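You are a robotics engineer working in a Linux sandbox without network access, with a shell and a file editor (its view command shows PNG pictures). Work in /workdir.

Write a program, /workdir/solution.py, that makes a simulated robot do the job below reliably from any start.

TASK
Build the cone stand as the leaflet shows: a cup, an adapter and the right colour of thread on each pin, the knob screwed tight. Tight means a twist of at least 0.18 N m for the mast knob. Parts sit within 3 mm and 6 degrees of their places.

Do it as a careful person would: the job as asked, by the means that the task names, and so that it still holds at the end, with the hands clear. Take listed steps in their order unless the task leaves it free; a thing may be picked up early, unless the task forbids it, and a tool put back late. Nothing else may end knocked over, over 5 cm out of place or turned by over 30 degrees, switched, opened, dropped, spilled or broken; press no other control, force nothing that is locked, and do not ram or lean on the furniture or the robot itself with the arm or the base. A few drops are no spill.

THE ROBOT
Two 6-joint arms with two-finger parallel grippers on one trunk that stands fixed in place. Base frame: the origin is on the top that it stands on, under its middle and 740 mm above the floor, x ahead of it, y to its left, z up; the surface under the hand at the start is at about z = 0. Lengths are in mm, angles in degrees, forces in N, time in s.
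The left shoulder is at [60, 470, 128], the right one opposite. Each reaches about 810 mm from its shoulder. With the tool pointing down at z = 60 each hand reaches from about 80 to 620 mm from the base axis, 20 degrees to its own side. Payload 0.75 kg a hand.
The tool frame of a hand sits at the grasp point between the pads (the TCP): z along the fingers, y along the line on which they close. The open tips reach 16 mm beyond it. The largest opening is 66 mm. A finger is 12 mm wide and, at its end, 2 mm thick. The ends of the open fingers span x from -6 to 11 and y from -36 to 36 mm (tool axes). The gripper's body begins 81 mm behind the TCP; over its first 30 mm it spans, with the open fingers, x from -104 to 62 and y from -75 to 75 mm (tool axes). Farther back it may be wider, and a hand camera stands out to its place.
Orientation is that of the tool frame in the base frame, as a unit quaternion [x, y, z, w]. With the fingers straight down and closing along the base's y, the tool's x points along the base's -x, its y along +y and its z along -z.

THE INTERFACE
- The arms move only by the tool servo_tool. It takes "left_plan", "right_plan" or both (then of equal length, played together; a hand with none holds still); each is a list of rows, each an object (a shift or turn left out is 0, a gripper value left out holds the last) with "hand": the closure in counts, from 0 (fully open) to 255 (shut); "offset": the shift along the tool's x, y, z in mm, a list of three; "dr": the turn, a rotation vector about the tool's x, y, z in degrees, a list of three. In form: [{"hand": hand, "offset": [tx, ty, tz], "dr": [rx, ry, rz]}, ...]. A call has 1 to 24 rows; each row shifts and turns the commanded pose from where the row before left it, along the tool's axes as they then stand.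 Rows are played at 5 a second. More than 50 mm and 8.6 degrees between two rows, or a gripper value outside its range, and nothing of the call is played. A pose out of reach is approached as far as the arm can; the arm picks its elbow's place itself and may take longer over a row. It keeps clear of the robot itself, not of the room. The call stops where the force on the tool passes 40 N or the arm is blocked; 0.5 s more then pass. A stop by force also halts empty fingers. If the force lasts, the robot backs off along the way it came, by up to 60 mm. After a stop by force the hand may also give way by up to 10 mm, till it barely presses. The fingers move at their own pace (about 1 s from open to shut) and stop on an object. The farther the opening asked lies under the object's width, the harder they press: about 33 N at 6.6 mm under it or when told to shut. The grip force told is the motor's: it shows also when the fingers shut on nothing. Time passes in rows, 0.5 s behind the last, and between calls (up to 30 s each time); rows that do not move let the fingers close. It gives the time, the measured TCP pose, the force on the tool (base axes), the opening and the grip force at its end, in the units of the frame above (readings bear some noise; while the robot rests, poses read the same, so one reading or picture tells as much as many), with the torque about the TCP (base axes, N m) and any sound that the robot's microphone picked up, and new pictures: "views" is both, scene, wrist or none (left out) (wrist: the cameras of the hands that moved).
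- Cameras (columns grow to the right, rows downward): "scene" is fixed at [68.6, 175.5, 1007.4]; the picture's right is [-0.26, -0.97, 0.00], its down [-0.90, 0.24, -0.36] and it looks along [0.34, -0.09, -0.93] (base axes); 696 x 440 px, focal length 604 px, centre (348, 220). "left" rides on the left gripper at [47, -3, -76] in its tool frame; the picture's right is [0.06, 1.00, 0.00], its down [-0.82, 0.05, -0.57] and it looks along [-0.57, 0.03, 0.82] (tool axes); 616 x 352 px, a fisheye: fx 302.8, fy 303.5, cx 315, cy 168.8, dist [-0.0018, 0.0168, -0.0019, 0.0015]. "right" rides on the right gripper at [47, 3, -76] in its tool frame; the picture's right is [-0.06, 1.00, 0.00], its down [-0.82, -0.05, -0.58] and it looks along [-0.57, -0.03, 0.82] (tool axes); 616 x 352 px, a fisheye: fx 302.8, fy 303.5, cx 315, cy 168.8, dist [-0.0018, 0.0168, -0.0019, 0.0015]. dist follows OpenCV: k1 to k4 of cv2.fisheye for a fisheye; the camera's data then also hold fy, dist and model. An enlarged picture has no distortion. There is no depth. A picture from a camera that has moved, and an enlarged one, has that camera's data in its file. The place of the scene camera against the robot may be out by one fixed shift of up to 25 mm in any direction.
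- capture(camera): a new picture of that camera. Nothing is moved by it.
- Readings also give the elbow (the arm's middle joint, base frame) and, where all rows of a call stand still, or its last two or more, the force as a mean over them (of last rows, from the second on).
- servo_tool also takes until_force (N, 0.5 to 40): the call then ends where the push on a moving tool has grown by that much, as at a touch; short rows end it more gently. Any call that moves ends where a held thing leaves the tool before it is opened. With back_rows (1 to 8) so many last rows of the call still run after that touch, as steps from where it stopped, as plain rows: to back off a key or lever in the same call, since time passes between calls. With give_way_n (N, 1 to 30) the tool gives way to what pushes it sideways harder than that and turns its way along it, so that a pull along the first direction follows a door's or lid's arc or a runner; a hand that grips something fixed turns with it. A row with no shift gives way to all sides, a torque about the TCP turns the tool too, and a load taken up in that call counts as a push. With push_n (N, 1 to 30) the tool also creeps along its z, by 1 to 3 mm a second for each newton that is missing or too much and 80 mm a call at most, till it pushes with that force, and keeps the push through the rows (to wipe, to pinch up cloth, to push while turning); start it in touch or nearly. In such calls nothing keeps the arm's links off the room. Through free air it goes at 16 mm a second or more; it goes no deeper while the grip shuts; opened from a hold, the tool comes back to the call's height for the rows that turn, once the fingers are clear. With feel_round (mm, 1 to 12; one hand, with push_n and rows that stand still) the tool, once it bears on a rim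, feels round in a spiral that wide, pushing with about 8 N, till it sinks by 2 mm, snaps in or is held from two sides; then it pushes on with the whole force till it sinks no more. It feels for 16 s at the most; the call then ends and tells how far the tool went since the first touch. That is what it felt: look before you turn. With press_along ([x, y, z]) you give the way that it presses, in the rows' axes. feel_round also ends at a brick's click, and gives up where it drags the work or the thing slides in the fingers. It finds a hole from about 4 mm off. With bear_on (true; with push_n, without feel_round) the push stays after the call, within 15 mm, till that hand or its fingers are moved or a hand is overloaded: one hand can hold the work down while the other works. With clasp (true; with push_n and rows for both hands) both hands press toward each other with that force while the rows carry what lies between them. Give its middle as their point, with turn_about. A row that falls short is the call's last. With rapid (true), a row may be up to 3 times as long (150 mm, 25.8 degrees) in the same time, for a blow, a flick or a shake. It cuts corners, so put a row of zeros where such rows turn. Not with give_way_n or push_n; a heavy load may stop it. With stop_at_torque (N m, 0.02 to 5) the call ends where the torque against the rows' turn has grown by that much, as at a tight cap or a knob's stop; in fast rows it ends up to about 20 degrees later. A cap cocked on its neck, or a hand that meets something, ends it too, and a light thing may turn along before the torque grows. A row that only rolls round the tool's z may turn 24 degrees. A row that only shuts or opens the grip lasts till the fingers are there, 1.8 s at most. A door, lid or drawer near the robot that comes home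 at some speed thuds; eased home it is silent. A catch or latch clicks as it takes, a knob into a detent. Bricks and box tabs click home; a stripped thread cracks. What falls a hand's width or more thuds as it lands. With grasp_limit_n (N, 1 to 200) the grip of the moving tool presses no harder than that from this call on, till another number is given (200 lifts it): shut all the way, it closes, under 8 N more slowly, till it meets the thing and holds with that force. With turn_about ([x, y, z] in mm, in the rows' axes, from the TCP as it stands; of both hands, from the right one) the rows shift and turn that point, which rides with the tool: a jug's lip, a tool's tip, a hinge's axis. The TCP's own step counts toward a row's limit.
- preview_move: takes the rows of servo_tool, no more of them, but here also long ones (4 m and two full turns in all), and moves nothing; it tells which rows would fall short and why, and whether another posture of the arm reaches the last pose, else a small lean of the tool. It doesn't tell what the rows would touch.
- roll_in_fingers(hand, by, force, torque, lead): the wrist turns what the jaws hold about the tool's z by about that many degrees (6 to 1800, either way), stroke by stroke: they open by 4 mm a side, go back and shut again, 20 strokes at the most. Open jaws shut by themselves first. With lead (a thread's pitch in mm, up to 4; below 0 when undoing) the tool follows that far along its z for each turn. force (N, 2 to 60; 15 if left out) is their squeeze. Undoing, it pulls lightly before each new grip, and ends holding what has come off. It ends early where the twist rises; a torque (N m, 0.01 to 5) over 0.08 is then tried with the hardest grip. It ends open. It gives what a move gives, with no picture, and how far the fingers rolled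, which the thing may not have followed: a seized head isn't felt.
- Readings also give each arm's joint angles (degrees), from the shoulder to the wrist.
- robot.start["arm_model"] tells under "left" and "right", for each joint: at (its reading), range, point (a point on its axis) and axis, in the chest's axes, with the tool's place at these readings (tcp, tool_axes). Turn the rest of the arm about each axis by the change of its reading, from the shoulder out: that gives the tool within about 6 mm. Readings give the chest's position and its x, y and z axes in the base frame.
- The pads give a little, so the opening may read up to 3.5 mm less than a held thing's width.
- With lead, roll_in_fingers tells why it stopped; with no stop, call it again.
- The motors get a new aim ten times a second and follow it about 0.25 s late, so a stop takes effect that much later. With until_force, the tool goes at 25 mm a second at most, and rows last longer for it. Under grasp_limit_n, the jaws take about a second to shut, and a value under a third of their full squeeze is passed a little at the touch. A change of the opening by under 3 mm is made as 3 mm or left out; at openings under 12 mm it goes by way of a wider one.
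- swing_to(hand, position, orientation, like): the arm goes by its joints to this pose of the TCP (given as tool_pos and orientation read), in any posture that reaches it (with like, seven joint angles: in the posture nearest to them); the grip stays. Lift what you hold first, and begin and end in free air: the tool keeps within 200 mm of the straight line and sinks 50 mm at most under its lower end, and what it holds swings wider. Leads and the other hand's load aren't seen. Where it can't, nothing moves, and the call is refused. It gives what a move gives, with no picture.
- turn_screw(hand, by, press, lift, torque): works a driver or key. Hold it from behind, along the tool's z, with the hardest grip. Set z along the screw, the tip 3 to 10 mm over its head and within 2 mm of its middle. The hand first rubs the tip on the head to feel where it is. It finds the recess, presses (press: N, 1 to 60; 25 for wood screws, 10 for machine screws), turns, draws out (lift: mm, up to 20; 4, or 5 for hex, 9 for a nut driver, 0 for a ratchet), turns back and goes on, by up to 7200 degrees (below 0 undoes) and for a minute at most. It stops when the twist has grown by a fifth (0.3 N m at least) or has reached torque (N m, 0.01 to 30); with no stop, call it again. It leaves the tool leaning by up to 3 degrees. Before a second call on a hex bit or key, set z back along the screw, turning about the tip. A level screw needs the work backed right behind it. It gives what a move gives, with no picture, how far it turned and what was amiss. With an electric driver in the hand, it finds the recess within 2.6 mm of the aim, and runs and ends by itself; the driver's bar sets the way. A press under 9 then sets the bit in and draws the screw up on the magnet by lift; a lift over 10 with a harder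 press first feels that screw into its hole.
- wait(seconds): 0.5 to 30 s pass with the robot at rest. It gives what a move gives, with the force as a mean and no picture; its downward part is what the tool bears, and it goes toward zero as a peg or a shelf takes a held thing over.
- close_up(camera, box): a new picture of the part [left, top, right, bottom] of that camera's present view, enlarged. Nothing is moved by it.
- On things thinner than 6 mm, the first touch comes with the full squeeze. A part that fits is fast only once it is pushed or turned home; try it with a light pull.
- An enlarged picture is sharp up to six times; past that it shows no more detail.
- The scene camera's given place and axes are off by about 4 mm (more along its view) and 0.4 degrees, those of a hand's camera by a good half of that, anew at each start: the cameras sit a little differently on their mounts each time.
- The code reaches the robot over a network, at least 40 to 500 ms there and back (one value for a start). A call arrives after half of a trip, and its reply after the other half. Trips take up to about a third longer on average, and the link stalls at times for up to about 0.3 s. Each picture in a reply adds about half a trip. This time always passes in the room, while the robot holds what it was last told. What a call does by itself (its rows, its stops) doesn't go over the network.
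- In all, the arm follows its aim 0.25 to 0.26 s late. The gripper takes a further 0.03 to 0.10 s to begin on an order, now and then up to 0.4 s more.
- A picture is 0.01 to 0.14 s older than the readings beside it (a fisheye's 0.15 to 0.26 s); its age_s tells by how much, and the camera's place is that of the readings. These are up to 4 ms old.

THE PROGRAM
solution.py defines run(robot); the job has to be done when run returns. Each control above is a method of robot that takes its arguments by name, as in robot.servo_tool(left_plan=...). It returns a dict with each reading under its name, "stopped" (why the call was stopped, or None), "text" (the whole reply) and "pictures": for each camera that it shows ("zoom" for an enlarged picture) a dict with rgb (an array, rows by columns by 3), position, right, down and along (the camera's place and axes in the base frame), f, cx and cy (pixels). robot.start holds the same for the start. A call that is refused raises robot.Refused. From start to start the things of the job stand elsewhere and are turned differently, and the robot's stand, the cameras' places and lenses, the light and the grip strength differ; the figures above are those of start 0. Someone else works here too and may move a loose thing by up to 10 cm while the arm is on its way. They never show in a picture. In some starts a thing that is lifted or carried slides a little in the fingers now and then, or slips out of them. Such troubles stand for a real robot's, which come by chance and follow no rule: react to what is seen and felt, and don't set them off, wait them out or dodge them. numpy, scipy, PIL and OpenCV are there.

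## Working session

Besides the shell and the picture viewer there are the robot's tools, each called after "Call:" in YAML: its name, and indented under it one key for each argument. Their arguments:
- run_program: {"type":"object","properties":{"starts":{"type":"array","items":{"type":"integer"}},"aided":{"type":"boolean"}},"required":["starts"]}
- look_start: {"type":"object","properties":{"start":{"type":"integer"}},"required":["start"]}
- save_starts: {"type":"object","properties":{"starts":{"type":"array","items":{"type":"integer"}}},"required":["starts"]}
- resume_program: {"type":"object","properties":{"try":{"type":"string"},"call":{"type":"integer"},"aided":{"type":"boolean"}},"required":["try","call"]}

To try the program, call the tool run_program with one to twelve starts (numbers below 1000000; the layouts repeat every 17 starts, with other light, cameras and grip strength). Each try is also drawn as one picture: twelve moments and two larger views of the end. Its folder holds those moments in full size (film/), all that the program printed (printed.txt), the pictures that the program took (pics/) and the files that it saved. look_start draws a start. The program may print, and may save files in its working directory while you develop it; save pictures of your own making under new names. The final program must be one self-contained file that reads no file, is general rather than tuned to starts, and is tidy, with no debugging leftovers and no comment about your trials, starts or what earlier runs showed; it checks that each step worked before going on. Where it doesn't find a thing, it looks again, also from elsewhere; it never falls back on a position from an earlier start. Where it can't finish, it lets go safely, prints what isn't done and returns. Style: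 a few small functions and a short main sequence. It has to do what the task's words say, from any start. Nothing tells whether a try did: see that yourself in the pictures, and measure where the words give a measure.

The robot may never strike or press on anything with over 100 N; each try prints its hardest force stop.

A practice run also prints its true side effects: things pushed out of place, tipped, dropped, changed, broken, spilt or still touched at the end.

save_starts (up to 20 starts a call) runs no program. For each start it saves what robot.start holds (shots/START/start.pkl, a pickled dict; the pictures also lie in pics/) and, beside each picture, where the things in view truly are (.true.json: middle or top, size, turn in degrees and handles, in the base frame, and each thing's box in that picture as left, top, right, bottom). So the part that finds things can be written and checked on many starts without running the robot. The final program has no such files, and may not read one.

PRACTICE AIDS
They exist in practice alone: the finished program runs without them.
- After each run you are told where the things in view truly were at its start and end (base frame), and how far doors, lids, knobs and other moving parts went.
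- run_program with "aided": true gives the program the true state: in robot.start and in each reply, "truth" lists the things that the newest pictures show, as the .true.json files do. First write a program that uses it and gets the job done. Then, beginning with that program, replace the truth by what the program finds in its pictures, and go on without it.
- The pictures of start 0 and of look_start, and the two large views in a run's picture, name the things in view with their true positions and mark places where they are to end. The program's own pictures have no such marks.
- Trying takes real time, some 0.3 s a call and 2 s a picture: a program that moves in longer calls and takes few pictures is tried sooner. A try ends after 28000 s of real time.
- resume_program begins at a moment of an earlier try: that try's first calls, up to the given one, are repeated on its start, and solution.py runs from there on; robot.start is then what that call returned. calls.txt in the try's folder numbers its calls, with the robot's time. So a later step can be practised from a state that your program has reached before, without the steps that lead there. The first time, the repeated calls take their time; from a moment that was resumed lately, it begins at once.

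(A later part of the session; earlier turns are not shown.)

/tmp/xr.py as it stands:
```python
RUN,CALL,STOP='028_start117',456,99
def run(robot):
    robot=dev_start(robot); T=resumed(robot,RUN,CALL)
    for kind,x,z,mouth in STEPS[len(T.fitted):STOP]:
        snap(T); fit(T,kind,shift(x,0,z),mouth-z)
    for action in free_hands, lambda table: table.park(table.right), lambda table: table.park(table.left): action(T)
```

View /tmp/m.png

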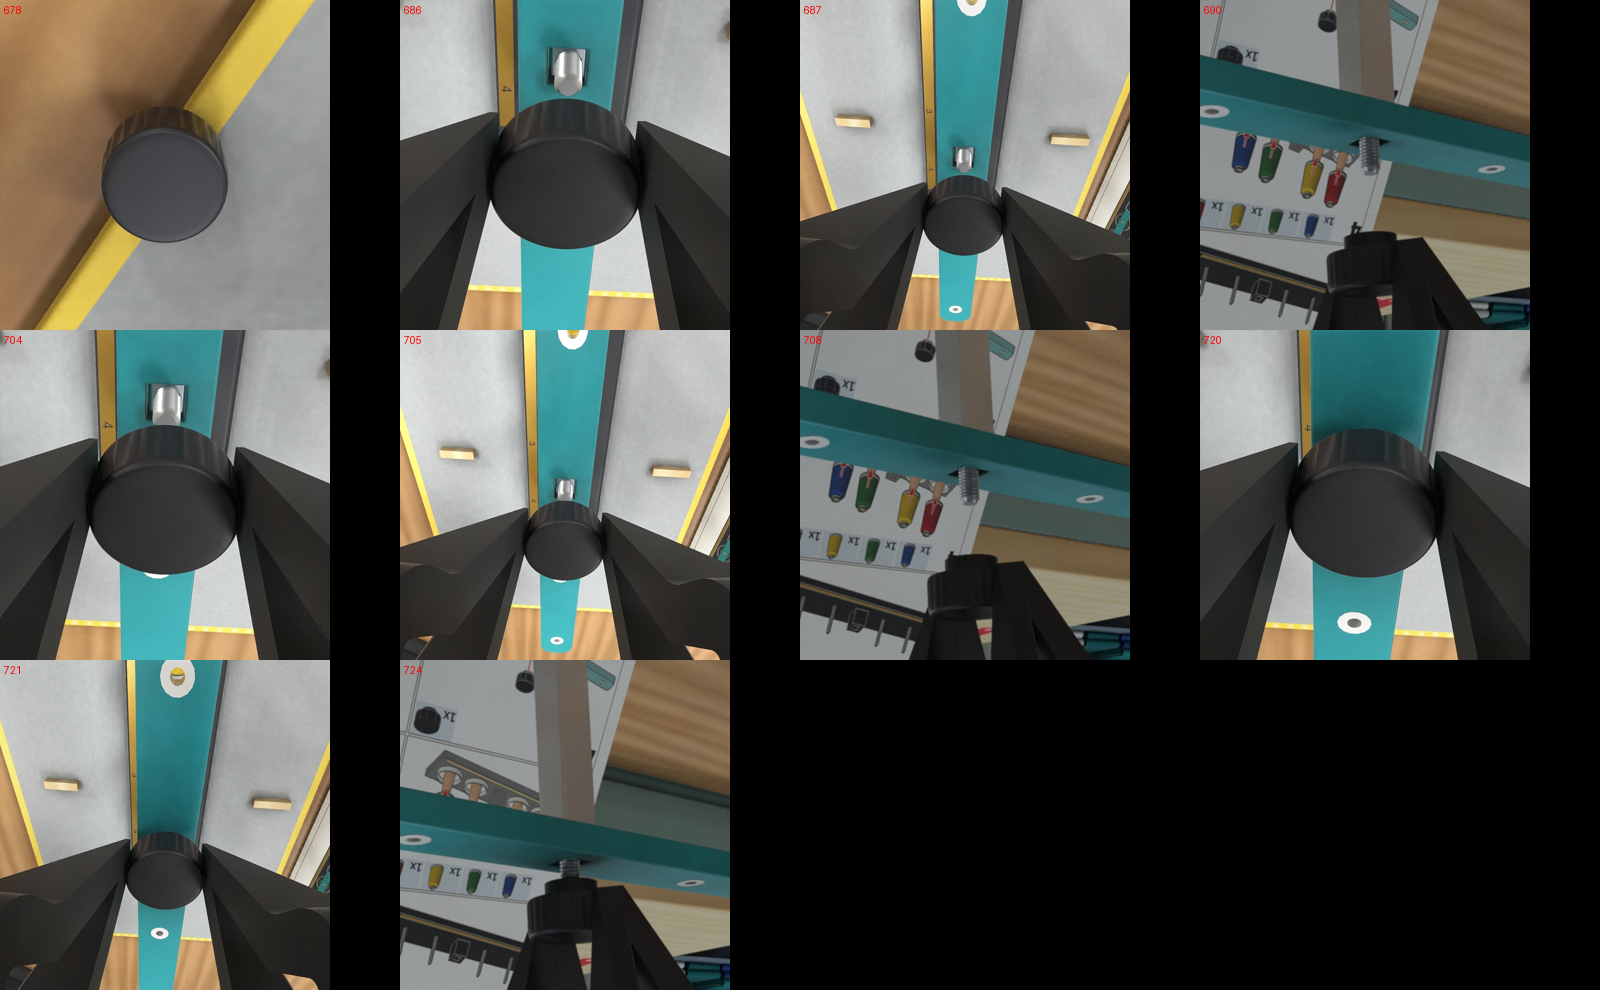

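```bash
cd /workdir; cat src/d_parts.py; for d in runs/03[3-6]_*; do [ -f $d/log.txt ] && { echo -n "$d: "; awk '/kind=knob|kind=.knob|knob/{k=1} k && /dipped|deeper/{printf "%s | ", $0}' $d/log.txt | cut -c1-300; echo; }; done
```

```text
# ---------------------------------------------------------------- the kit

# Tints: mixes of red, green and blue in which a piece is brighter than what lies round it. ANY is brighter or darker.
LIGHT, ANY, YELLOW, TEAL, ORANGE = np.array([[.33, .34, .33], [0, 0, 0], [.7, .3, -1], [-1, .6, .4], [.8, -.6, -.2]])
PINS = (-114, -52, 52, 114)  # pins 1 to 4 along the base's x; its numbered strip lies toward -y
# Heights, each over the foot of its own part.
MAT_TOP, PLATE_TOP, SOCKET_TOP, PIN_TOP, CUP_FLOOR, SHOULDER, STUD_TOP, BAR_TOP = 8, 13, 43, 68, 3, 170, 188, 9
UPRIGHT, ON_ITS_SIDE = np.eye(4), turn(Y, 90)


class Kind(Shape):
    """A part of the kit, with how it shows from above, how it can rest and how it is held.

    The fingers close on one of its holds, where it is so wide, with that force, and with the hand at one of the tilts.
    It has some play on its seat; its twins are the turns about its own z that leave it the same; without hues it is grey.
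    """
    width, play, hues, twins = 0, 0.7, None, range(0, 360, 15)

    def __init__(self, name, solids, outlines, tint, footprint, rests=(UPRIGHT,), yaws=(0,), **holding):
        super().__init__(solids, outlines)
        self.name, self.tint, self.footprint, self.lying = name, np.array(tint), footprint, rests[-1]
        self.rests = [turn(Z, yaw) @ rest for rest in rests for yaw in (yaws if rest is not UPRIGHT or not self.round else [0])]
        self.__dict__.update(holding)

    @property
    def round(self):
        return self.footprint[0] == self.footprint[1]

    def resting(self, turned, place):
        """Its pose when it is turned like this and rests on the point."""
        middle = apply(turned, self.middle)
        return shift(place - np.r_[middle[:2], apply(turned, self.skin)[:, 2].min()]) @ turned

    def grasp(self, hold, tilt, short):
        """The tool's pose on it, with the point that is held lying depth + short beyond the TCP."""
        return shift(hold) @ hand_down(0, tilt) @ shift(-Z * (self.depth + short))

    def tumbles(self, yaw):
        """Turns that cover all the ways in which it can lie after a fall; a long thing points about toward yaw."""
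        if self.round:
            return [turn(Z, k * 137.5) @ turn(Y, np.degrees(np.arccos(z))) for k, z in enumerate(np.linspace(1, -1, 36))]
        return [turn(Z, yaw) @ turn(Y, pitch) @ turn(X, roll) @ rest
                for rest in self.rests for pitch in range(-48, 49, 12) for roll in (-30, 0, 30)]


def base_kind():
    ball = lathe(*[(np.cos(a), np.sin(a)) for a in np.radians(np.arange(-80, 81, 20))], sides=12) * 4.4
    plate = (block((-145.6, 145.6), (-35.6, 35.6), (4.4, 8.6))[:, None] + ball).reshape(-1, 3)
    solids = [block((-147.5, 147.5), (-37.5, 37.5), (0, 12.6)), block((-12.5, 12.5), (-12.5, 12.5), (12, 42.6))]
    outlines = [(plate, -LIGHT, 7, 6), (patch((-140.1, 140.1), (-38, -28.9), PLATE_TOP), (.7, .3, 0), 4.5),
                (patch((-6.45, 6.45), (-6.45, 6.45), 42.7), -LIGHT, 2)]
    pins = [lathe((3, 12), (3, PIN_TOP), x=x, sides=8) for x in PINS]
    return Kind('base', solids + pins, outlines, -LIGHT, (300, 80), yaws=(0, 180))


def mat_kind():
    border = patch((-312, 312), (-152.1, 152.1), 7.8)
    return Kind('mat', [block((-318, 318), (-158, 158), (0, MAT_TOP))], [(border, -YELLOW, 10)], (-.7, 0, 1), (630, 310))


def cup_kind():
    outlines = [(disc(25.5, 11.2, sides=48), LIGHT, 9), (disc(23.2, 11.2, sides=24), -LIGHT, 9), (disc(25.4, 0.1, sides=36), ANY, 9),
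                (disc(3.4, 3.2, sides=16), -LIGHT, 9)]
    wall = [apply(turn(Z, yaw), block((23, 25), (-7, 7), (0, 11))) for yaw in range(0, 360, 36)]
    return Kind('cup', wall + [lathe((25, 0), (25, CUP_FLOOR), sides=12)], outlines, LIGHT, (51, 51), lying=ON_ITS_SIDE,
                holds=[6 * Z], depth=12, width=51, force=10, tilts=(0, 10, 18))


def adapter_kind():
    body = lathe((10.95, 0.3), (10.95, 12), (7.8, 35.7))
    return Kind('adapter', [body], [(body, ORANGE, 2.5), (disc(3.4, 36.2, sides=16), (-.8, -.2, 0), 9)], ORANGE, (22, 22),
                (UPRIGHT, turn(Y, 97)), range(0, 360, 45), holds=[10 * Z], depth=9, width=22, force=15, tilts=(0, 10, 20), hues=(12, 35))


def cone_kind(colour, tint, hues):
    thread = lathe((20, 7), (16.05, 59.3), (10.5, 63))
    solids = [thread, lathe((20.5, 0), (20.5, 4)), lathe((9.5, 60), (9.5, 67.4), sides=12)]
    return Kind(colour + ' cone', solids, [(thread, tint, 3.5), (disc(7.2, 67.6, sides=16), -LIGHT, 9)], tint, (40, 40),
                (UPRIGHT, turn(Y, 95)), range(0, 360, 45), holds=[40 * Z], depth=10, width=35, force=15, tilts=(0, 10, 20, 30), hues=hues)


def mast_kind():
    shaft = np.vstack([block((-x, x), (-y, y), (0.1, 169.75)) for x, y in ((6, 5.45), (5.45, 6))])
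    pieces = [shaft, block((-3.75, 3.75), (-3.75, 3.75), (169.75, 176.75)),
              lathe((2.9, 176.75), (2.9, 186.4), (2.05, STUD_TOP), sides=16)]
    outlines = [(piece, ANY, spacing) for piece, spacing in zip(pieces, (3.5, 1.5, 1.5))]
    return Kind('mast', pieces, outlines, (-.5, 0, 1.5), (176, 12), (ON_ITS_SIDE,), (0, 180),
                holds=[52 * Z, 75 * Z, 98 * Z], depth=8, width=12, force=30, play=0.3, tilts=(60,), twins=range(0, 360, 90))


def bar_kind():
    plank = np.vstack([block((-124.5, 124.5), (-10.9, 10.9), (0, 8.8)), block((-129, 129), (-7.5, 7.5), (0, 8.8))])
    outlines = [(plank, TEAL, 6), (patch((-4.55, 4.55), (-4.55, 4.55), 8.8), -LIGHT, 1.5)]
    return Kind('bar', [plank], outlines + [(disc(4.5, BAR_TOP, x=x, sides=16), -TEAL, 9) for x in PINS], TEAL, (258, 22),
                holds=[(x, 0, 4.5) for x in (0, 30, -30)], depth=8, width=22, force=30, play=0.35, tilts=(0, 10, 20),
                twins=(0, 180), hues=(155, 203))


def knob_kind():
    pieces = [lathe((13.05, 5), (13.05, 15), (12.2, 16), sides=48), lathe((7.8, 0), (7.8, 5), sides=24)]
    return Kind('knob', pieces, [(piece, -LIGHT, 2.5) for piece in pieces], -LIGHT, (26, 26),
                (UPRIGHT, ON_ITS_SIDE), range(0, 360, 45), holds=[10 * Z], depth=10, width=26, force=20, play=0.3, tilts=(0, 10, 20))


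BASE, MAT, CUP, ADAPTER, MAST, BAR, KNOB = (
    make() for make in (base_kind, mat_kind, cup_kind, adapter_kind, mast_kind, bar_kind, knob_kind))
CONES = [cone_kind('red', (.9, -.9, 0), (-30, 15)), cone_kind('yellow', (.3, .6, -.9), (35, 70)),
         cone_kind('green', (-.7, 1, -.3), (75, 155)), cone_kind('blue', (-.7, -.2, .9), (203, 260))]
# What to keep clear of: the leaflet and the bins, in the mat's frame, and the camera's post, in the base frame.
FURNITURE = Shape([np.vstack([block((-213, 213), (170, 330), [0]), block((-213, 213), (262, 285), [290])]),
                   block((-520, -334), (-210, 165), (0, 75))])
# The wooden rests under the mast and the bar, in their frames.
RESTS = {MAST: Shape([block((6, 16), (-20, 20), (z - 6, z + 6)) for z in (24, 159)]),
         BAR: Shape([block((x - 6, x + 6), (-20, 20), (-10, 0)) for x in (-72, 72)])}
SOCKET = Shape([block((-12.5, 12.5), (-12.5, 12.5), (12, 42.6))], [(patch((-6.45, 6.45), (-6.45, 6.45), 42.7), -LIGHT, 1.5)])
POST = Shape([lathe((60, 0), (45, 60), sides=8), lathe((35, 0), (35, 700), sides=8)])
runs/035_start153: 80 dipped at=[-0.63 -0.26 -5.54] force=[ 0.6 -1.1 -1.6] | 104 dipped at=[-0.09  0.14 -4.67] force=[0.3 0.6 0.8] | 149 dipped at=[-1.02 -0.16 -3.14] force=[-2.1  1.4 -1.4] | 175 dipped at=[-1.24 -0.29 -3.76] force=[-0.8  1.5 -1.1] | 198 dipped at=[ 0.28 -0.35 -4.13] force=[-0.3  0.   0.6] | 221 dippe

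runs/035_start154: 76 dipped at=[-0.96  0.46 -3.96] force=[-0.5 -0.8 -0.5] | 101 dipped at=[ 0.19  0.22 -5.17] force=[ 0.6 -1.3 -1. ] | 149 dipped at=[-0.35 -0.44 -3.72] force=[-0.5  0.2 -0.3] | 175 dipped at=[-0.1  -0.12 -1.61] force=[ 0.2 -0.1  0. ] | 176 deeper at=[-0.24  0.09 -8.65] force=[ 2.3 -2.9  0.2] | 199 di

runs/035_start155: 78 dipped at=[-0.65  0.26 -3.66] force=[ 0.1  0.1 -0.8] | 112 dipped at=[-0.51  0.12 -3.86] force=[-0.8  1.3 -0.4] | 136 dipped at=[ 0.39 -0.13 -5.21] force=[-0.3 -0.6  0.1] | 167 dipped at=[-0.2  -0.19 -4.76] force=[ 1.7 -2.2  0.9] | 198 dipped at=[-0.13 -0.17 -4.43] force=[-0.2 -0.3 -0.2] | 222 di

runs/035_start156: 78 dipped at=[-0.41 -0.1  -4.03] force=[ 0.1  0.3 -0.7] | 103 dipped at=[-0.88  0.05 -4.44] force=[0.1 0.1 0.4] | 132 dipped at=[ 0.54  0.01 -4.66] force=[-0.5  0.8  0.6] | 162 dipped at=[-1.02  0.03 -3.21] force=[-1.4  2.1 -0.2] | 188 dipped at=[-0.47  0.68 -4.88] force=[ 0.2  0.7 -0.4] | 217 dippe

runs/035_start157: 75 dipped at=[-0.72  0.38 -4.05] force=[-0.3 -0.3  0.4] | 121 dipped at=[-0.66 -0.31 -2.56] force=[ 0.   1.4 -0.4] | 150 dipped at=[-1.33  0.39 -2.87] force=[-1.6  2.2  0.6] | 180 dipped at=[-1.05 -0.01 -1.55] force=[-3.8  3.5 -1. ] | 181 deeper at=[-0.69  0.05 -9.98] force=[-0.7 -0.3 -0.9] | 203 di

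runs/035_start158: 76 dipped at=[-0.76  0.33 -4.6 ] force=[-0.1  1.6 -0.5] | 101 dipped at=[-1.02 -0.38 -3.63] force=[-1.4  1.6 -0.5] | 125 dipped at=[-0.97 -0.05 -5.23] force=[-0.1  0.8 -0.5] | 151 dipped at=[ 0.32 -0.13 -3.39] force=[ 1.3 -2.1  0.3] | 173 dipped at=[-1.09  0.37 -4.82] force=[-0.3  0.7  0.2] | 199 di

runs/035_start159: 76 dipped at=[-0.03  0.23 -1.1 ] force=[ 0.9 -1.1  1.1] | 77 deeper at=[-0.79  0.49 -6.75] force=[ 1.3 -1.7  0.3] | 103 dipped at=[-0.66  0.26 -4.6 ] force=[-0.6  0.9 -0.7] | 160 dipped at=[-0.91  0.19 -3.95] force=[ 0.4  0.  -0.9] | 184 dipped at=[-0.65 -0.04 -4.18] force=[-0.6  0.1  0.2] | 207 dip

runs/035_start160: 74 dipped at=[-0.76  0.49 -5.47] force=[ 0.6 -0.1 -0.6] | 98 dipped at=[-0.19 -0.04 -2.77] force=[-0.2  0.5  0.1] | 147 dipped at=[-0.54  0.08 -6.53] force=[ 1.1 -1.3  0.2] | 176 dipped at=[-1.14  0.46 -3.72] force=[ 0.3 -0.4  0.1] | 200 dipped at=[-1.06  0.39 -4.98] force=[ 1.8 -0.5  0.4] | 225 dip

runs/035_start161: 79 dipped at=[ 0.03  0.31 -4.06] force=[ 0.1 -0.1 -0.9] | 104 dipped at=[-0.11 -0.06 -3.67] force=[ 0.5 -0.3 -0.8] | 126 dipped at=[-0.89 -0.24 -3.21] force=[-0.3 -0.5  0.7] | 152 dipped at=[-0.69  0.08 -3.37] force=[-3.   4.1 -0.5] | 190 dipped at=[-0.42  0.1  -5.81] force=[-0.1 -0.2  0.7] | 214 di

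runs/035_start162: 73 dipped at=[-0.39 -0.02 -5.66] force=[ 0.6 -0.8 -1.9] | 98 dipped at=[-0.39  0.06 -3.93] force=[-0.8  1.2 -0.3] | 122 dipped at=[-1.26  0.05 -2.8 ] force=[-1.5 -0.8  0.1] | 147 dipped at=[-1.03 -0.32 -2.84] force=[-2.   2.2 -0.5] | 171 dipped at=[-0.71  0.43 -5.96] force=[ 0.2 -0.3 -1. ] | 193 dip

runs/035_start163: 77 dipped at=[-1.35 -0.23 -2.9 ] force=[-1.6  1.9  0.4] | 103 dipped at=[ 1.15  0.28 -3.21] force=[ 0.6 -1.   0.9] | 126 dipped at=[-0.22 -0.46 -3.94] force=[ 0.7 -0.5 -0.1] | 150 dipped at=[-0.17 -0.14 -4.52] force=[-0.5 -0.7  0.1] | 176 dipped at=[-1.45 -0.21 -2.88] force=[-2.   3.1 -1.6] | 204 di

runs/035_start164: 78 dipped at=[-0.12  0.63 -3.93] force=[ 0.7  0.1 -0.2] | 102 dipped at=[-1.11  0.25 -2.96] force=[-1.8  1.3 -0.6] | 125 dipped at=[-0.89  0.58 -3.33] force=[-0.5  0.1 -1.3] | 148 dipped at=[-0.84  0.33 -3.24] force=[-0.8  1.6 -0.9] | 170 dipped at=[-0.49  0.89 -5.45] force=[ 0.8 -0.1 -1.1] | 192 di

runs/036_start123456: 75 dipped at=[ 0.04 -0.23 -4.58] force=[ 0.5 -0.3  0.1] | 107 dipped at=[ 0.09  0.03 -4.12] force=[ 2.3 -1.5  0.2] | 133 dipped at=[-0.36  0.09 -3.85] force=[0.7 0.  0.2] | 163 dipped at=[ 0.86 -0.21 -3.63] force=[ 2.  -3.4  0.9] | 189 dipped at=[-0.28  0.03 -5.67] force=[ 1.  -0.4 -0.8] | 215 dippe

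runs/036_start165: 81 dipped at=[-0.97 -0.12 -3.58] force=[-1.2 -0.1  0.1] | 115 dipped at=[-0.18  0.03 -4.17] force=[ 0.5 -0.8  0.7] | 155 dipped at=[-0.49  0.09 -3.45] force=[-0.5  0.9  0.1] | 181 dipped at=[-1.16 -0.83 -2.69] force=[-2.8  3.  -0.2] | 204 dipped at=[-0.48 -0.45 -4.13] force=[-0.7  0.7 -0.5] | 276 di

runs/036_start166: 76 dipped at=[-0.46  0.1  -6.11] force=[ 0.8 -0.6 -0.5] | 101 dipped at=[-0.19  0.37 -3.45] force=[ 1.3 -0.9  0.4] | 127 dipped at=[-1.34  0.15 -2.67] force=[-0.2  0.6 -1. ] | 151 dipped at=[-0.09 -0.55 -3.77] force=[ 0.6 -1.3 -0.4] | 177 dipped at=[-0.49 -0.33 -4.02] force=[-0.4  0.6  0. ] | 200 di

runs/036_start167: 77 dipped at=[-0.68  0.48 -4.79] force=[ 0.5 -0.7 -1.6] | 102 dipped at=[-1.04 -0.24 -3.54] force=[-1.1  1.3  0. ] | 129 dipped at=[-0.63  0.29 -5.39] force=[ 0.2  0.3 -0.3] | 156 dipped at=[-0.64  0.33 -3.16] force=[ 0.   2.  -0.8] | 179 dipped at=[-0.84  0.2  -4.59] force=[-0.8  0.9 -0.4] | 201 di

runs/036_start168: 75 dipped at=[ 0.21  0.28 -3.59] force=[-0.3  1.1 -0.4] | 99 dipped at=[-0.17 -0.25 -3.15] force=[-1.6  1.6 -0.6] | 128 dipped at=[ 0.57 -0.34 -3.92] force=[0.7 0.4 0.6] | 155 dipped at=[0.69 0.3  2.01] force=[ 2.9 -4.6  1. ] | 156 deeper at=[-1.15  0.19 -3.48] force=[-2.6  2.5  0.1] | 181 dipped at

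runs/036_start169: 79 dipped at=[ 0.38 -0.22 -3.9 ] force=[ 1.2 -0.4  0. ] | 104 dipped at=[-0.29 -0.15 -3.13] force=[ 0.2 -0.2  0. ] | 131 dipped at=[-1.    0.   -3.68] force=[-0.6  0.6 -0.7] | 159 dipped at=[-0.43  0.11 -3.81] force=[-2.3  2.7 -1.8] | 184 dipped at=[-1.19  0.58 -5.78] force=[-0.4  0.3 -0.2] | 207 di

runs/036_start2312: 75 dipped at=[-0.55  0.1  -5.24] force=[-0.8  0.2 -0.9] | 100 dipped at=[-0.38 -0.07 -3.89] force=[-0.9  0.8 -1.1] | 126 dipped at=[-0.16  0.01 -2.64] force=[-0.6  0.4 -0.3] | 156 dipped at=[-0.17 -0.21 -3.06] force=[-2.5  2.5 -0.1] | 182 dipped at=[-0.54 -0.13 -4.16] force=[-1.1  0.8  0.4] | 252 di

runs/036_start40017: 79 dipped at=[ 1.29  0.04 -3.  ] force=[0.2 0.3 1.2] | 107 dipped at=[-0.62  0.05 -3.71] force=[ 0.   0.5 -1. ] | 134 dipped at=[-0.63  0.31 -2.96] force=[-1.   1.1  0.6] | 182 dipped at=[-0.08  0.4  -2.48] force=[ 0.1  1.  -0.2] | 208 dipped at=[-0.72  0.93 -4.74] force=[-1.  -0.1 -0.4] | 234 dippe

runs/036_start500005: 76 dipped at=[-0.76  0.12 -3.05] force=[-0.2  0.4 -0.7] | 101 dipped at=[-0.61 -0.21 -5.04] force=[ 0.2 -1.1 -0.7] | 125 dipped at=[-1.11 -0.22 -3.32] force=[-1.9  1.3 -0.3] | 152 dipped at=[ 0.07  0.5  -5.13] force=[-2.1  3.   0.1] | 174 dipped at=[-0.36  0.41 -4.95] force=[-0.1  0.3  0.8] | 214 di

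runs/036_start654321: 79 dipped at=[ 0.08  0.11 -4.75] force=[ 1.1  0.4 -1.1] | 105 dipped at=[-1.01  0.14 -4.01] force=[-0.1  0.1 -0.3] | 129 dipped at=[-0.55  0.31 -7.43] force=[ 0.1 -1.5 -0.7] | 158 dipped at=[-1.58 -0.1  -2.62] force=[-1.1  0.9 -0.5] | 183 dipped at=[-0.75  0.54 -4.28] force=[-1.7  0.5  0.4] | 205 di

runs/036_start77777: 104 dipped at=[-0.98  0.03 -3.57] force=[ 0.7 -0.1  0.4] | 131 dipped at=[-1.03 -0.33 -3.21] force=[-1.3  0.9 -0.9] | 156 dipped at=[-1.03 -0.17 -3.52] force=[-1.1  1.2 -1.1] | 183 dipped at=[-0.11  0.34 -3.62] force=[ 0.8 -0.7  0.6] | 209 dipped at=[-0.31 -0.05 -3.55] force=[-0.9  1.5  0. ] | 233 d

runs/036_start999999: 76 dipped at=[-0.25  0.18 -4.48] force=[-0.4  0.4 -1.2] | 100 dipped at=[-0.8  -0.13 -3.18] force=[ 0.   0.4 -0.7] | 146 dipped at=[-0.1   0.09 -3.94] force=[ 0.7 -0.8  0.6] | 175 dipped at=[-0.25  0.33 -3.95] force=[-0.3  0.1 -0.4] | 200 dipped at=[-0.69  0.11 -4.32] force=[0.4 0.3 0.3] | 225 dippe
```

```bash
cd /workdir; cat src/f_cell.py; cat src/z_dev.py; cat dev/res.sh dev/build.sh
```

```text
# ---------------------------------------------------------------- the table

ARM_DOUBT = np.r_[25, 10, 4, .5, .5, 1, [2.5] * 6, [2.5] * 3, [.3] * 3]  # how large each of an arm's errors may be
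# Looks for each arm's calibration: the point from the base's middle, the hand's yaw and tilt, the camera's distance.
TOURS = dict(left=[(0, 170, -10, -15, 320), (0, 0, 0, -10, 300), (0, 80, -130, -10, 240), (0, 50, 20, 20, 260), (-40, 50, 135, -5, 260),
                   (-80, -90, -120, -5, 290), (0, -60, -90, 0, 210), (50, 190, 60, 0, 270)],
             right=[(0, -150, 20, 15, 280), (-90, -200, 110, 0, 300), (-70, -280, 160, -10, 280), (40, -260, 50, -5, 330),
                    (-40, -320, -40, 0, 300), (140, -300, 40, 10, 300)])
BACK_OFF = shift(-60 * Z)  # from a grasp, in the tool frame
TOUCH = 1000  # the cost of a pose that touches something


class Table:
    """What is known of the things on the table, and the arms' ways among them."""

    def __init__(self, robot):
        reply = dict(robot.start)
        self.left, self.right = Arm(robot, 'left', reply), Arm(robot, 'right', reply)
        self.fixtures, self.loose, self.fitted = [Thing(POST, np.eye(4))], [], []
        self.base = self.mat = None
        self.working, self.astray = self.right, []  # the arm that is over the table, and things that are not where they were

    @property
    def things(self):
        return self.fixtures + self.loose + self.fitted

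    def other(self, arm):
        return self.left if arm is self.right else self.right

    def floor(self, place):
        """The point of the base's plate, the mat or the table under a place."""
        over = lambda thing, z: thing.distance(np.r_[place[:2], z][None]) < 0
        return np.r_[place[:2], MAT_TOP if self.mat is None else MAT_TOP * over(self.mat, 4) + PLATE_TOP * over(self.base, 14)]

    def room(self, place, ignore=None, most=60):
        """How far the nearest thing is from the space just over a place."""
        column = self.floor(place) + np.outer((5, 15, 30), Z)
        others = [thing for thing in self.things if thing not in (ignore, self.mat, self.base)]
        return min(thing.distance(column, most) for thing in others)

    def clearance(self, thing, ignore=None):
        """How far the thing is from the table and from all other things."""
        points = apply(thing.pose, thing.shape.skin)
        return min(points[:, 2].min(), *(other.distance(points) for other in self.things if other is not ignore))

    def crowding(self, tools, width, load=None, ignore=None, room=8, beside=()):
        """Grows as the hand and its load come near to things at these poses; from TOUCH on they touch."""
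        small = fingers(round(width)).skin if load is None else np.vstack([fingers(round(width)).skin, load])
        cost, things = 0, [thing for thing in (*self.things, *beside) if thing is not ignore]
        for points, spare, wanted in (small, 0, room), (PALM.skin, 4, 20):
            points = np.vstack([apply(tool, points) for tool in tools])
            gaps = np.array([points[:, 2].min()] + [thing.distance(points) for thing in things]) - spare
            cost += (10 * np.maximum(0, 1 - gaps / wanted) ** 2 + TOUCH * (gaps < 0.5)).sum()
        return cost

    def travel(self, arm, goal):
        """Swings an arm to the goal over whatever lies between, with the other arm out of the way."""
        if arm is not self.working:
            self.park(self.working)
            self.working = arm
        if not arm.reaches(goal):
            raise Trouble('a pose is out of reach')
        arm.take_aim()
        start, end = arm.q, arm.joints(goal)
        load = apply(arm.held, arm.load.shape.skin) if arm.load else None
        best = np.inf, None
        for lift in (0, 4, 8, 13, 19, 26):
            raised = [q - np.radians([0, lift, 0, 0, 0, 0]) for q in (start, end)]
            path = arm.route(start, *raised, end) if lift else arm.route(start, end)
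            tools = [arm.tool(q) for q in path] + [arm.tool((q + after) / 2) for q, after in zip(path, path[1:])]
            cost = self.crowding(tools, arm.width, load, room=20, beside=self.other(arm).body()) + lift / 8
            if cost < best[0]:
                best = cost, path
            if best[0] < (lift + 4) / 8:
                break
        arm.follow(best[1])

    def park(self, arm):
        side = np.sign(arm.chain.points[1, 1])
        self.travel(arm, shift(240, 420 * side, 250) @ hand_down(-20 * side))

    def look(self, arm, point, yaw, tilt=0, distance=300, radius=None):
        """A view of the point, a wide one unless told otherwise, from as near to that stance as the arm can go."""
        for homeward, swing in itertools.product(range(0, 300, 25), (0, -15, 15)):
            goal = hand_down(yaw + swing, tilt)
            goal[:3, 3] = point - apply(goal, arm.mount[:3, 3] + distance * np.array([-0.4, 0, 0.917]))
            goal[:3, 3] += homeward * unit((arm.chain.points[1] - goal[:3, 3]) * (1, 1, 0))
            if arm.reaches(goal) and self.crowding([goal], 66, room=25, beside=self.other(arm).body()) < 3:
                break
        self.travel(arm, goal)
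        if arm.width < 60:
            arm.open(66)
        return View(arm, point, radius or distance)

    def rested(self, kind, views):
        """For each likely spot, the poses in which a thing of the kind could rest there."""
        height = dict(mat=MAT_TOP, base=20, cup=12, mast=28, bar=26).get(kind.name, MAT_TOP + 2 + kind.middle[2] * 0.7)
        for _, place, yaw in blobs(kind, views, self.fixtures[:2], height):
            if self.room(place) > min(10, kind.width / 3):
                point = self.floor(place) + Z * dict(mat=-MAT_TOP, mast=10, bar=10).get(kind.name, 0)
                yield [kind.resting(turn(Z, yaw) @ rest, point + slid * turn(Z, yaw)[:3, 0])
                       for rest in kind.rests for slid in ((-10, 0, 10) if kind in RESTS else (0,))]

    def tumbled(self, kind, views, ground):
        """The same for a thing that may have fallen on or against others."""
        spots = [(-merit, height, *place, yaw) for height in ground + np.arange(7, 90, 20)
                 for merit, place, yaw in itertools.islice(blobs(kind, views, self.things, height), 3)]
        for _, height, x, y, yaw in sorted(spots):
            yield [shift(x, y, height) @ turned @ shift(-kind.middle) for turned in kind.tumbles(yaw)]

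    def plausible(self, thing, views):
        """Whether a part that the views seem to show is a new one, of the right colour, and rests on something."""
        known = any(other.shape is thing.shape and norm(other.middle - thing.middle) < 8 for other in self.things)
        return not known and -4 < self.clearance(thing) < 14 and coloured(thing, views, self.things)

    def detect(self, kind, views, spots, count=1, spread=(10, 10, 3, 5, 5, 10), needed=0.55):
        """Things of a kind that the views show at the spots, the clearest first."""
        found = []
        for places in itertools.islice(spots(kind, views), count + 4):
            guesses = [Thing(kind, place) for place in places]
            point = guesses[0].middle + 3 * Z
            near = [view for view in views if view.shows(point[None], self.fixtures[:2])[0]]
            near = sorted(near, key=lambda view: norm(view.camera[:3, 3] - point))[:4]
            if not near:
                continue
            score, best = max(((locate(guess, near, self.things, spread, tries=1), guess) for guess in guesses), key=lambda fit: fit[0])
            if kind.width and 0.3 < score < 0.65:
                score = locate(best, near, self.things, (6, 6, 5, 10, 10, 10))
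            note('detect', kind=kind.name, place=point, score=score, middle=best.middle, z=best.pose[:3, 2], clear=self.clearance(best))
            if score > needed and (not kind.width or self.plausible(best, near)):
                found.append((score, best))
            clear = []
            for score, thing in sorted(found, key=lambda fit: -fit[0]):
                if all(norm(thing.middle - other.middle) > 15 for _, other in clear):
                    clear.append((score, thing))
            found = clear[:count]
            if len(found) == count and found[-1][0] > (0.65 if kind.round else 0.8):
                break
        return [thing for _, thing in found]

    def adjust(self, views, reaches):
        """Fits the errors of the views' arm to the base's and mat's edges; for the left arm, their places too."""
        arm, marks = views[0].arm, [mark for mark in (self.base, self.mat) if mark]
        starts, doubt = [mark.pose for mark in marks], 1 if arm is self.left else 1e-4

        def assign(state):
            arm.errors = state[:18]
            for mark, start, (x, y, yaw) in zip(marks, starts, state[18:].reshape(-1, 3)):
                mark.pose = nudged(start, np.array([x, y, 0, 0, 0, yaw]))
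        spread = np.r_[ARM_DOUBT, np.tile([40, 40, 8], len(marks)) * doubt]
        return agreement(solve(list(itertools.product(views, marks)), self.things, assign, spread, reaches,
                               np.r_[arm.errors, np.zeros(3 * len(marks))]))

    def sight_base(self, arm):
        """Looks for the base; gives a view of it and its pose in that view."""
        side = np.sign(arm.chain.points[1, 1])
        for x, y, yaw in (370, 110, 65), (370, 20, 75), (370, 200, 85), (300, 110, 45), (420, 110, 90):
            view = self.look(arm, np.array([x, y, MAT_TOP]), -yaw * side, 7 - 8 * side, 355 - 25 * side)
            known, self.fixtures = self.fixtures, self.fixtures[:1]
            bases = self.detect(BASE, [view], self.rested, spread=(30, 30, 20, 5, 5, 10), needed=0.72)
            self.fixtures = known
            for base in bases:
                return view, base.pose
        raise Trouble('the base is not to be seen')

    def follow_base(self):
        """Measures the base anew, and takes along what is fitted on it."""
        before, spread = self.base.pose, (5, 5, .01, .01, .01, 2)
        view = self.look(self.left, before[:3, 3], -65, 0, 350)
        if locate(self.base, [view], self.things, spread) < 0.6:
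            self.base.pose = before
            view, seen = self.sight_base(self.left)
            self.base.pose = level(seen, MAT_TOP)
            locate(self.base, [view], self.things, spread)
        for thing in self.fitted:
            thing.pose = self.base.pose @ inv(before) @ thing.pose

    def calibrate(self, arm):
        """Learns where the arm's tool truly is from a tour of looks at the base and the mat; gives the views."""
        arm.errors, foot = np.zeros(18), shift(arm.chain.points[1])
        view, seen = self.sight_base(arm)
        self.base, views = self.base or Thing(BASE, level(seen, MAT_TOP)), [view]
        arm.errors[:6] = gap(foot, self.base.pose @ inv(seen) @ foot)
        self.adjust(views, (8, 6, 4))
        for x, y, *stance in TOURS[arm.side]:
            views.append(self.look(arm, self.base.pose[:3, 3] + (x, y, 0), *stance))
            score = self.adjust(views, (24, 12, 6, 3))
            if self.mat is None and len(views) > 2:
                self.find_mat(views)
        note('calibrated', side=arm.side, score=score, errors=arm.errors, base=self.base.pose)
        if score < 0.55 or self.mat is None:
            raise Trouble(f'the {arm.side} arm could not be calibrated')
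        return views

    def find_mat(self, views):
        """Notes the parts mat and the furniture round it, if the views show it."""
        for self.mat in self.detect(MAT, views, self.rested, spread=(30, 30, .01, .01, .01, 5)):
            self.mat.pose = shift(*self.mat.pose[:2, 3], 0) @ turn(Z, heading(self.mat.pose[:, 0]) % 180 - 180)
            self.fixtures += [Thing(FURNITURE, self.mat.pose), self.mat, self.base]

    def survey(self):
        """Calibrates both arms and notes where the parts lie."""
        self.fixtures, self.base, self.mat = self.fixtures[:1], None, None
        views = self.calibrate(self.left) + self.calibrate(self.right)
        for kind, count in [(BAR, 1), (MAST, 1), (CUP, 4), *((cone, 1) for cone in CONES), (ADAPTER, 4), (KNOB, 1)] * 2:
            missing = count - sum(thing.shape is kind for thing in self.loose)
            self.loose += self.detect(kind, views, self.rested, missing) if missing else []
        self.fixtures += [Thing(RESTS[thing.shape], thing.pose) for thing in self.loose if thing.shape in RESTS]
        for th in self.loose: note('found', kind=th.shape.name, middle=th.middle, z=th.pose[:3, 2])

    def nearer_arm(self, point):
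        return min(self.left, self.right, key=lambda arm: norm(arm.chain.points[1] - point) - 120 * (arm is self.left))

    def part(self, kind):
        """The fitted part of the kind, if there is one."""
        return next((thing for thing in self.fitted if thing.shape is kind), None)

    def adopt(self, thing):
        """Counts the thing among the loose parts if a close look shows it where it is thought to be."""
        arm, kind = self.nearer_arm(thing.middle), thing.shape
        for yaw in 0, 70:
            view = self.look(arm, thing.middle, heading(thing.middle - arm.chain.points[1]) + yaw, 0, 200 + kind.radius, kind.radius + 20)
            if locate(Thing(kind, thing.pose), [view], self.things, (4, 4, 3, 4, 4, 4)) > 0.6:
                note('refound', kind=kind.name, middle=thing.middle, z=thing.pose[:3, 2])
                self.loose.insert(0, thing)
                return True
        return False

    def search(self, kind, point):
        """Looks from several sides round a point for one more thing of the kind, and tells whether there is one."""
        arm, views, refuted = self.nearer_arm(point), [], []
        tumbled = functools.partial(self.tumbled, ground=max(point[2], MAT_TOP))
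        for yaw, spots in (-35, None), (45, self.rested), (-100, self.rested), (110, self.rested), (None, tumbled):
            if yaw:
                views.append(self.look(arm, point, heading(point - arm.chain.points[1]) + yaw))
            spread = (12, 12, 12, 20, 20, 20) if spots is tumbled else (10, 10, 3, 5, 5, 10)
            for thing in self.detect(kind, views, spots, spread=spread, needed=0.7 if len(views) < 4 else 0.55) if spots else ():
                if all(norm(thing.middle - spot) > 10 for spot in refuted) and self.adopt(thing):
                    return True
                refuted.append(thing.middle)
        return False

    def scour(self, kind):
        """Looks on the guide bar and all over the table for one more thing of the kind."""
        if self.part(BAR) and self.search(kind, apply(self.part(BAR).pose, Z * BAR_TOP)):
            return
        for y, x in itertools.product((0, 180, 360, -180, -360), (-150, 0, 130)):
            point = self.floor(self.base.pose[:3, 3] + (x, y, 0))
            arm = self.nearer_arm(point)
            for thing in self.detect(kind, [self.look(arm, point, heading(point - arm.chain.points[1]))], self.rested, needed=0.45):
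                if self.search(kind, self.floor(thing.middle)) or self.adopt(thing):
                    return

    def find(self, kind):
        """A loose thing of the kind."""
        if not any(thing.shape is kind for thing in self.loose):
            self.scour(kind)
        for thing in self.loose:
            if thing.shape is kind:
                return thing
        raise Trouble(f'no {kind.name} is to be seen')

    def forget(self, thing):
        for things in self.loose, self.fitted:
            things[:] = [other for other in things if other is not thing]

    def free_places(self, thing, turns):
        """Poses for the thing, so turned, at up to three flat, free spots that both arms reach well."""
        spots = [self.floor(place) for place in itertools.product(range(170, 340, 20), range(-160, 170, 20))]
        ring = lathe((28, 0), sides=8)
        spots = [spot for spot in spots if all(self.floor(spot + step)[2] == spot[2] <= MAT_TOP for step in ring)
                 and norm(spot - thing.middle) > 40]
        spots.sort(key=lambda spot: max(norm(arm.chain.points[1] - spot) for arm in (self.left, self.right)) - 5 * self.room(spot, thing))
        chosen, places = [], []
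        for spot in spots:
            if len(chosen) < 3 and all(norm(spot - other) > 45 for other in chosen):
                poses = [thing.shape.resting(turned, spot) for turned in turns]
                poses = [place for place in poses if self.clearance(Thing(thing.shape, shift(10 * Z) @ place), thing) > 9]
                chosen, places = chosen + [spot] * bool(poses), places + poses
        return places

def note(tag, /, **k):
    np.set_printoptions(precision=2, suppress=True, linewidth=200)
    f = lambda v: ('%.2f' % v if isinstance(v, float) else str(np.r_[v[:3, 3], gap(np.eye(4), v)[3:]]) if np.shape(v) == (4, 4) else str(np.array(v)) if isinstance(v, (list, tuple)) else str(v))
    line = ' '.join([str(getattr(DEV.get('rec'), 'n', '')), tag] + ['%s=%s' % (a, f(b)) for a, b in k.items()])
    if DEV.get('rec'):
        DEV['rec'].note(tag, **k)
        open('log.txt', 'a').write(line + '\n')
    else:
        print(line)
DEV = {}

def note_fit(thing, start, views, things, spread, pivot, score, tries):
    if DEV.get('rec'):
        name = lambda t: getattr(t.shape, 'name', None)
        DEV['rec'].note('fit', kind=name(thing), start=start, end=thing.pose, views=[v.n for v in views], spread=spread, pivot=pivot, score=score,
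                        things=[(name(t), t.pose) for t in things if name(t) and t is not thing], why=__import__('sys')._getframe(2).f_code.co_name)
        open('log.txt', 'a').write('%d   fit %s %s score=%.2f tries=%d moved=%s\n' % (DEV['rec'].n, __import__('sys')._getframe(2).f_code.co_name, name(thing), score, tries, gap(inv(pivot) @ start, inv(pivot) @ thing.pose)))

def snap(T):
    import pickle
    if DEV.get('rec'):
        nm = lambda t: t.shape.name if hasattr(t.shape, 'name') else 'post' if t.shape is POST else 'furniture' if t.shape is FURNITURE else 'rest ' + [k.name for k in RESTS if RESTS[k] is t.shape][0]
        arm = lambda a: dict(errors=a.errors, lag=a.lag, lag_cov=a.lag_cov, aim=a.aim, reply={k: v for k, v in a.reply.items() if k != 'pictures'}, held=a.held, load=a.load and nm(a.load))
        pickle.dump(dict(left=arm(T.left), right=arm(T.right), working=T.working.side, **{k: [(nm(t), t.pose) for t in getattr(T, k)] for k in ('fixtures', 'loose', 'fitted')}),
                    open(DEV.get('dir', '.') + '/snap_%d.pkl' % DEV['rec'].n, 'wb'))
        note('snap', fitted=len(T.fitted))

def resumed(robot, run, n):
    import pickle
    from rec import read
    L = read(f"/workdir/runs/{run}/rec.pkl") if DEV.get("rec") else [(0, 0, robot.start)]
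    robot.start = ([k['start'] for name, k, r in L if name == 'note:start'] + [L[0][2]])[0]
    S, T = pickle.load(open(f'/workdir/runs/{run}/snap_{n}.pkl', 'rb')), Table(robot)
    K = {k.name: k for k in [BASE, MAT, CUP, ADAPTER, MAST, BAR, KNOB] + CONES} | {'post': POST, 'furniture': FURNITURE} | {'rest ' + k.name: v for k, v in RESTS.items()}
    for k in 'fixtures', 'loose', 'fitted':
        setattr(T, k, [Thing(K[a], p) for a, p in S[k]])
    T.mat, T.base, T.working = T.fixtures[2], T.fixtures[3], getattr(T, S['working'])
    for a in T.left, T.right:
        r = S[a.side].pop('reply'); a.__dict__.update(S[a.side]); a.side == S['working'] and a.reply.update(r); a.aim = a.aim if a.aim is None or a.aim.shape == (6,) else a.chain.inverse(a.aim); a.load = a.load and Thing(K[a.load], np.eye(4))
        if DEV.get('rec'): note('calibrated', side=a.side, errors=a.errors, base=T.base.pose)
    if DEV.get('rec'): DEV['rec'].note('start', start=robot.start); DEV['rec'].n = n
    return T

def dev_start(robot):
    import sys; sys.path.insert(0, '/workdir/dev')
    from rec import Rec
    DEV['rec'] = Rec(robot)
    return DEV['rec']
#!/bin/bash
# res.sh RUN CALL [STOP]
(echo "RUN,CALL,STOP='$1',$2,${3:-99}"; cat /workdir/dev/xr.py) > /tmp/xr.py; /workdir/dev/build.sh /tmp/xr.py
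#!/bin/bash
# build.sh [test file]: solution.py = sources + optional dev main
cd /workdir; cat src/*.py > dev/sol.py
if [ -n "$1" ]; then (cat dev/sol.py; echo "import sys; sys.path.insert(0,'/workdir/dev'); from rec import Rec; np.set_printoptions(precision=2,suppress=True,linewidth=170)"; cat $1) > solution.py; else cp dev/sol.py solution.py; fi
python3 -m py_compile solution.py
```

```bash
cd /workdir; for d in runs/02[5-9]_* runs/03[0-6]_*; do [ -f $d/log.txt ] && { awk -v d=${d#runs/} '/snap fitted=14/{k=1} k && / dipped /{gsub(/.*at=\[/,""); gsub(/\] force=\[/," ; "); gsub(/\]/,""); split($0,a," "); s=s" "a[3]} END{if(s) printf "%s:%s | ", substr(d,10), s}' $d/log.txt; }; done; echo; cat dev/xr.py; cat src/e_vision.py | sed -n 1,110p
```

```text
108: -2.95 | 111: -3.38 | 106: -2.7 | 106: 0.3 -2.56 | 114: -2.66 | 115: 0.76 | 116: 0.75 -0.37 -0.15 0.1 0.33 -2.94 | 118: -2.06 | 119: -3.3 | 120: -3.33 | 121: -3.13 | 122: -0.52 | 124: -3. | 126: -3.04 | 129: -2.63 | 117: 0.22 0.51 5.72 -0.23 | 117: 1.01 -1.11 | 132: -3.4 | 133: -3.04 | 134: 0.02 | 135: -0.47 0.68 -3.19 | 136: -3.13 | 137: -3.17 | 138: -3.45 | 140: 0.06 -3.38 | 141: -0.28 -0.3 -3.02 | 143: 0.2 0.11 -3.15 | 131: -0.08 0.06 -3.29 | 134: -3.11 | 137: -3.58 | 142: -2.97 | 144: 0.72 -3.27 | 145: -3.37 | 146: -2.96 | 147: -0.06 -3.31 | 148: -2.94 | 149: -3.19 | 150: -0.33 -3.3 | 152: 0.21 -3.08 | 153: -0.51 -3.11 | 154: -0.03 0.23 -0.13 -3.24 | 155: -3.24 | 156: -3. | 157: -2.98 | 158: -3.38 | 159: -2.98 | 160: -3.02 | 161: -0.07 -2.85 | 162: -3.25 | 163: -2.98 | 164: -3.11 | 123456: -3.28 | 165: 0.1 -0.28 -2.76 | 166: -2.97 | 167: -0.03 -2.96 | 168: 0.18 -2.77 | 169: -3.1 | 2312: -2.85 | 40017: -3.42 | 500005: -0.28 -3. | 654321: -2.78 | 77777: -2.85 | 999999: -2.78 | 
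def run(robot):
    robot=dev_start(robot); T=resumed(robot,RUN,CALL)
    for kind,x,z,mouth in STEPS[len(T.fitted):STOP]:
        snap(T); fit(T,kind,shift(x,0,z),mouth-z)
    for action in free_hands, lambda table: table.park(table.right), lambda table: table.park(table.left): action(T)

# ---------------------------------------------------------------- seeing

class View:
    """An undistorted picture from a hand's camera, taking in so many millimetres round a point."""

    def __init__(self, arm, point, radius):
        fisheye = arm.robot.start['pictures'][arm.side]
        rows, columns = fisheye['rgb'].shape[:2]
        ray = apply(inv(arm.tool() @ arm.mount), point)
        wanted = unit(ray[:2]) * fisheye['f'] * np.arctan2(norm(ray[:2]), ray[2]) + (fisheye['cx'], fisheye['cy'])
        spot = np.clip(wanted, (150, 41), (columns - 150, rows - 41))
        half = np.clip(fisheye['f'] * np.arctan2(radius, norm(ray)) + abs(wanted - spot).max(), 55, 235)
        spot[0] = np.clip(spot[0], half + 1, columns - half - 1)
        box = np.r_[spot - (half, 40), spot + (half, 40)].astype(int).tolist()
        self.read(arm, arm.robot.close_up(camera=arm.side, box=box)['pictures']['zoom'])
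        self.n = getattr(DEV.get('rec'), 'n', 0)

    def read(self, arm, picture):
        self.arm, self.rgb, self.f, self.centre = arm, picture['rgb'], picture['f'], np.array([picture['cx'], picture['cy']])
        self.fix = np.eye(4)  # corrects the camera's pose, where a thing in the picture tells it better
        self.q, self.hand = arm.chain.inverse(camera_pose(picture) @ inv(arm.nominal_mount)), fingers(round(arm.width))

    @property
    def tool(self):
        return self.fix @ self.arm.tool(self.q)

    @property
    def camera(self):
        return self.tool @ self.arm.mount

    def pixels(self, rays):
        return rays[..., :2] / np.maximum(rays[..., 2:], 1e-3) * self.f + self.centre

    def shows(self, points, things=()):
        """Which points lie in the picture, in front of the fingers and the things."""
        camera = self.camera
        pixels = self.pixels(apply(inv(camera), points))
        shown = ((pixels > 3) & (pixels < np.array(self.rgb.shape[1::-1]) - 4)).all(1)
        for thing, margin in [(Thing(self.hand, self.tool), 1)] + [(thing, -0.3) for thing in things]:
            shown[shown] = ~thing.hides(points[shown], camera[:3, 3], margin)
        return shown

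    def colours(self, pixels):
        return cv2.remap(self.rgb, pixels.astype(np.float32), None, cv2.INTER_LINEAR, borderMode=cv2.BORDER_REPLICATE).astype(float)


class Trace:
    """The edges in a view that lie within reach (pixels) of a thing's outline."""

    def __init__(self, view, thing, things, reach):
        self.view, self.thing = view, thing
        frame, rows = self.frame(), thing.shape.edges
        facing = np.einsum('ni,nki->nk', inv(frame)[:3, 3] - rows[:, 0], rows[:, 2:4]) > 0
        rows = rows[facing[:, 0] != facing[:, 1]]
        rows = rows[view.shows(apply(thing.pose, rows[:, 0]), {thing, *things})]
        self.expected, self.points, self.normals, self.levels = len(rows), rows[:0, 0], np.zeros((0, 2)), np.zeros(0)
        if not len(rows):
            return
        rays = apply(frame, rows[:, 0])
        across = np.cross(rows[:, 1] @ frame[:3, :3].T, rays)
        across *= np.sign((across * ((rows[:, 2] + rows[:, 3]) @ frame[:3, :3].T)).sum(1))[:, None]
        pixels, normals = view.pixels(rays), unit(across[:, :2])
        steps = np.arange(-reach - 2, reach + 2.1, 0.5)
        line = pixels[:, None] + steps[:, None] * normals[:, None]
        profile = np.mean([view.colours(line + normals[:, None, ::-1] * (side, -side)) for side in (-2, -1, 0, 1, 2)], 0)
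        fall = (profile[:, :-6] + profile[:, 1:-5] + profile[:, 2:-4] - profile[:, 4:-2] - profile[:, 5:-1] - profile[:, 6:]) / 3
        fall = np.where(rows[:, 4].any(1)[:, None], (fall * rows[:, None, 4]).sum(-1), norm(fall, axis=2) / 3 ** 0.5)
        before, peak, after, steps = fall[:, :-2], fall[:, 1:-1], fall[:, 2:], steps[4:-4]
        merit = np.where((peak >= before) & (peak > after), peak, 0) * np.exp(-(steps / reach) ** 2)
        best = np.arange(len(rows)), merit.argmax(1)
        offsets = steps[best[1]] + 0.25 * (before - after)[best] / np.minimum((before - 2 * peak + after)[best], -1e-6)
        found = (merit[best] > 0) & (peak[best] > 4.5)
        self.points, self.normals = rows[found, 0], normals[found]
        self.levels = ((pixels * normals).sum(1) + offsets)[found]

    def frame(self):
        """The thing's pose in the camera's frame."""
        return inv(self.view.camera) @ self.thing.pose

    def misses(self):
        """How far each edge found lies off the outline, in pixels."""
        return (self.view.pixels(apply(self.frame(), self.points)) * self.normals).sum(1) - self.levels


def solve(sights, things, assign, spread, reaches, state=None):
    """Fits the unknowns that assign() sets, spread about zero, to the edges of (view, thing) pairs; gives the last traces."""
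    state = np.zeros(len(spread)) if state is None else state
    for reach in reaches:
        assign(state)
        traces = [Trace(view, thing, things, reach) for view, thing in sights]
        misses, slopes = np.concatenate([trace.misses() for trace in traces]), []
        for step in np.eye(len(state)) * 0.01:
            assign(state + step)
            slopes.append((np.concatenate([trace.misses() for trace in traces]) - misses) / 0.01)
        slopes, step = np.transpose(slopes), np.zeros(len(state))
        for width in np.geomspace(reach, reach / 4, 5):
            weights = 1 / (reach ** 2 / 4) / (1 + ((misses + slopes @ step) / width) ** 2) ** 2
            step = -np.linalg.solve((slopes.T * weights) @ slopes + np.diag(spread ** -2.0),
                                    (slopes.T * weights) @ misses + state / spread ** 2)
        state += step
    assign(state)
    return traces


def agreement(traces):
    """The share of the outline in sight that has an edge right on it."""
    hits = sum((abs(trace.misses()) < 0.8 + trace.view.f * 0.25 / norm(trace.frame()[:3, 3])).sum() for trace in traces)
    return hits / (sum(trace.expected for trace in traces) + 8)
```

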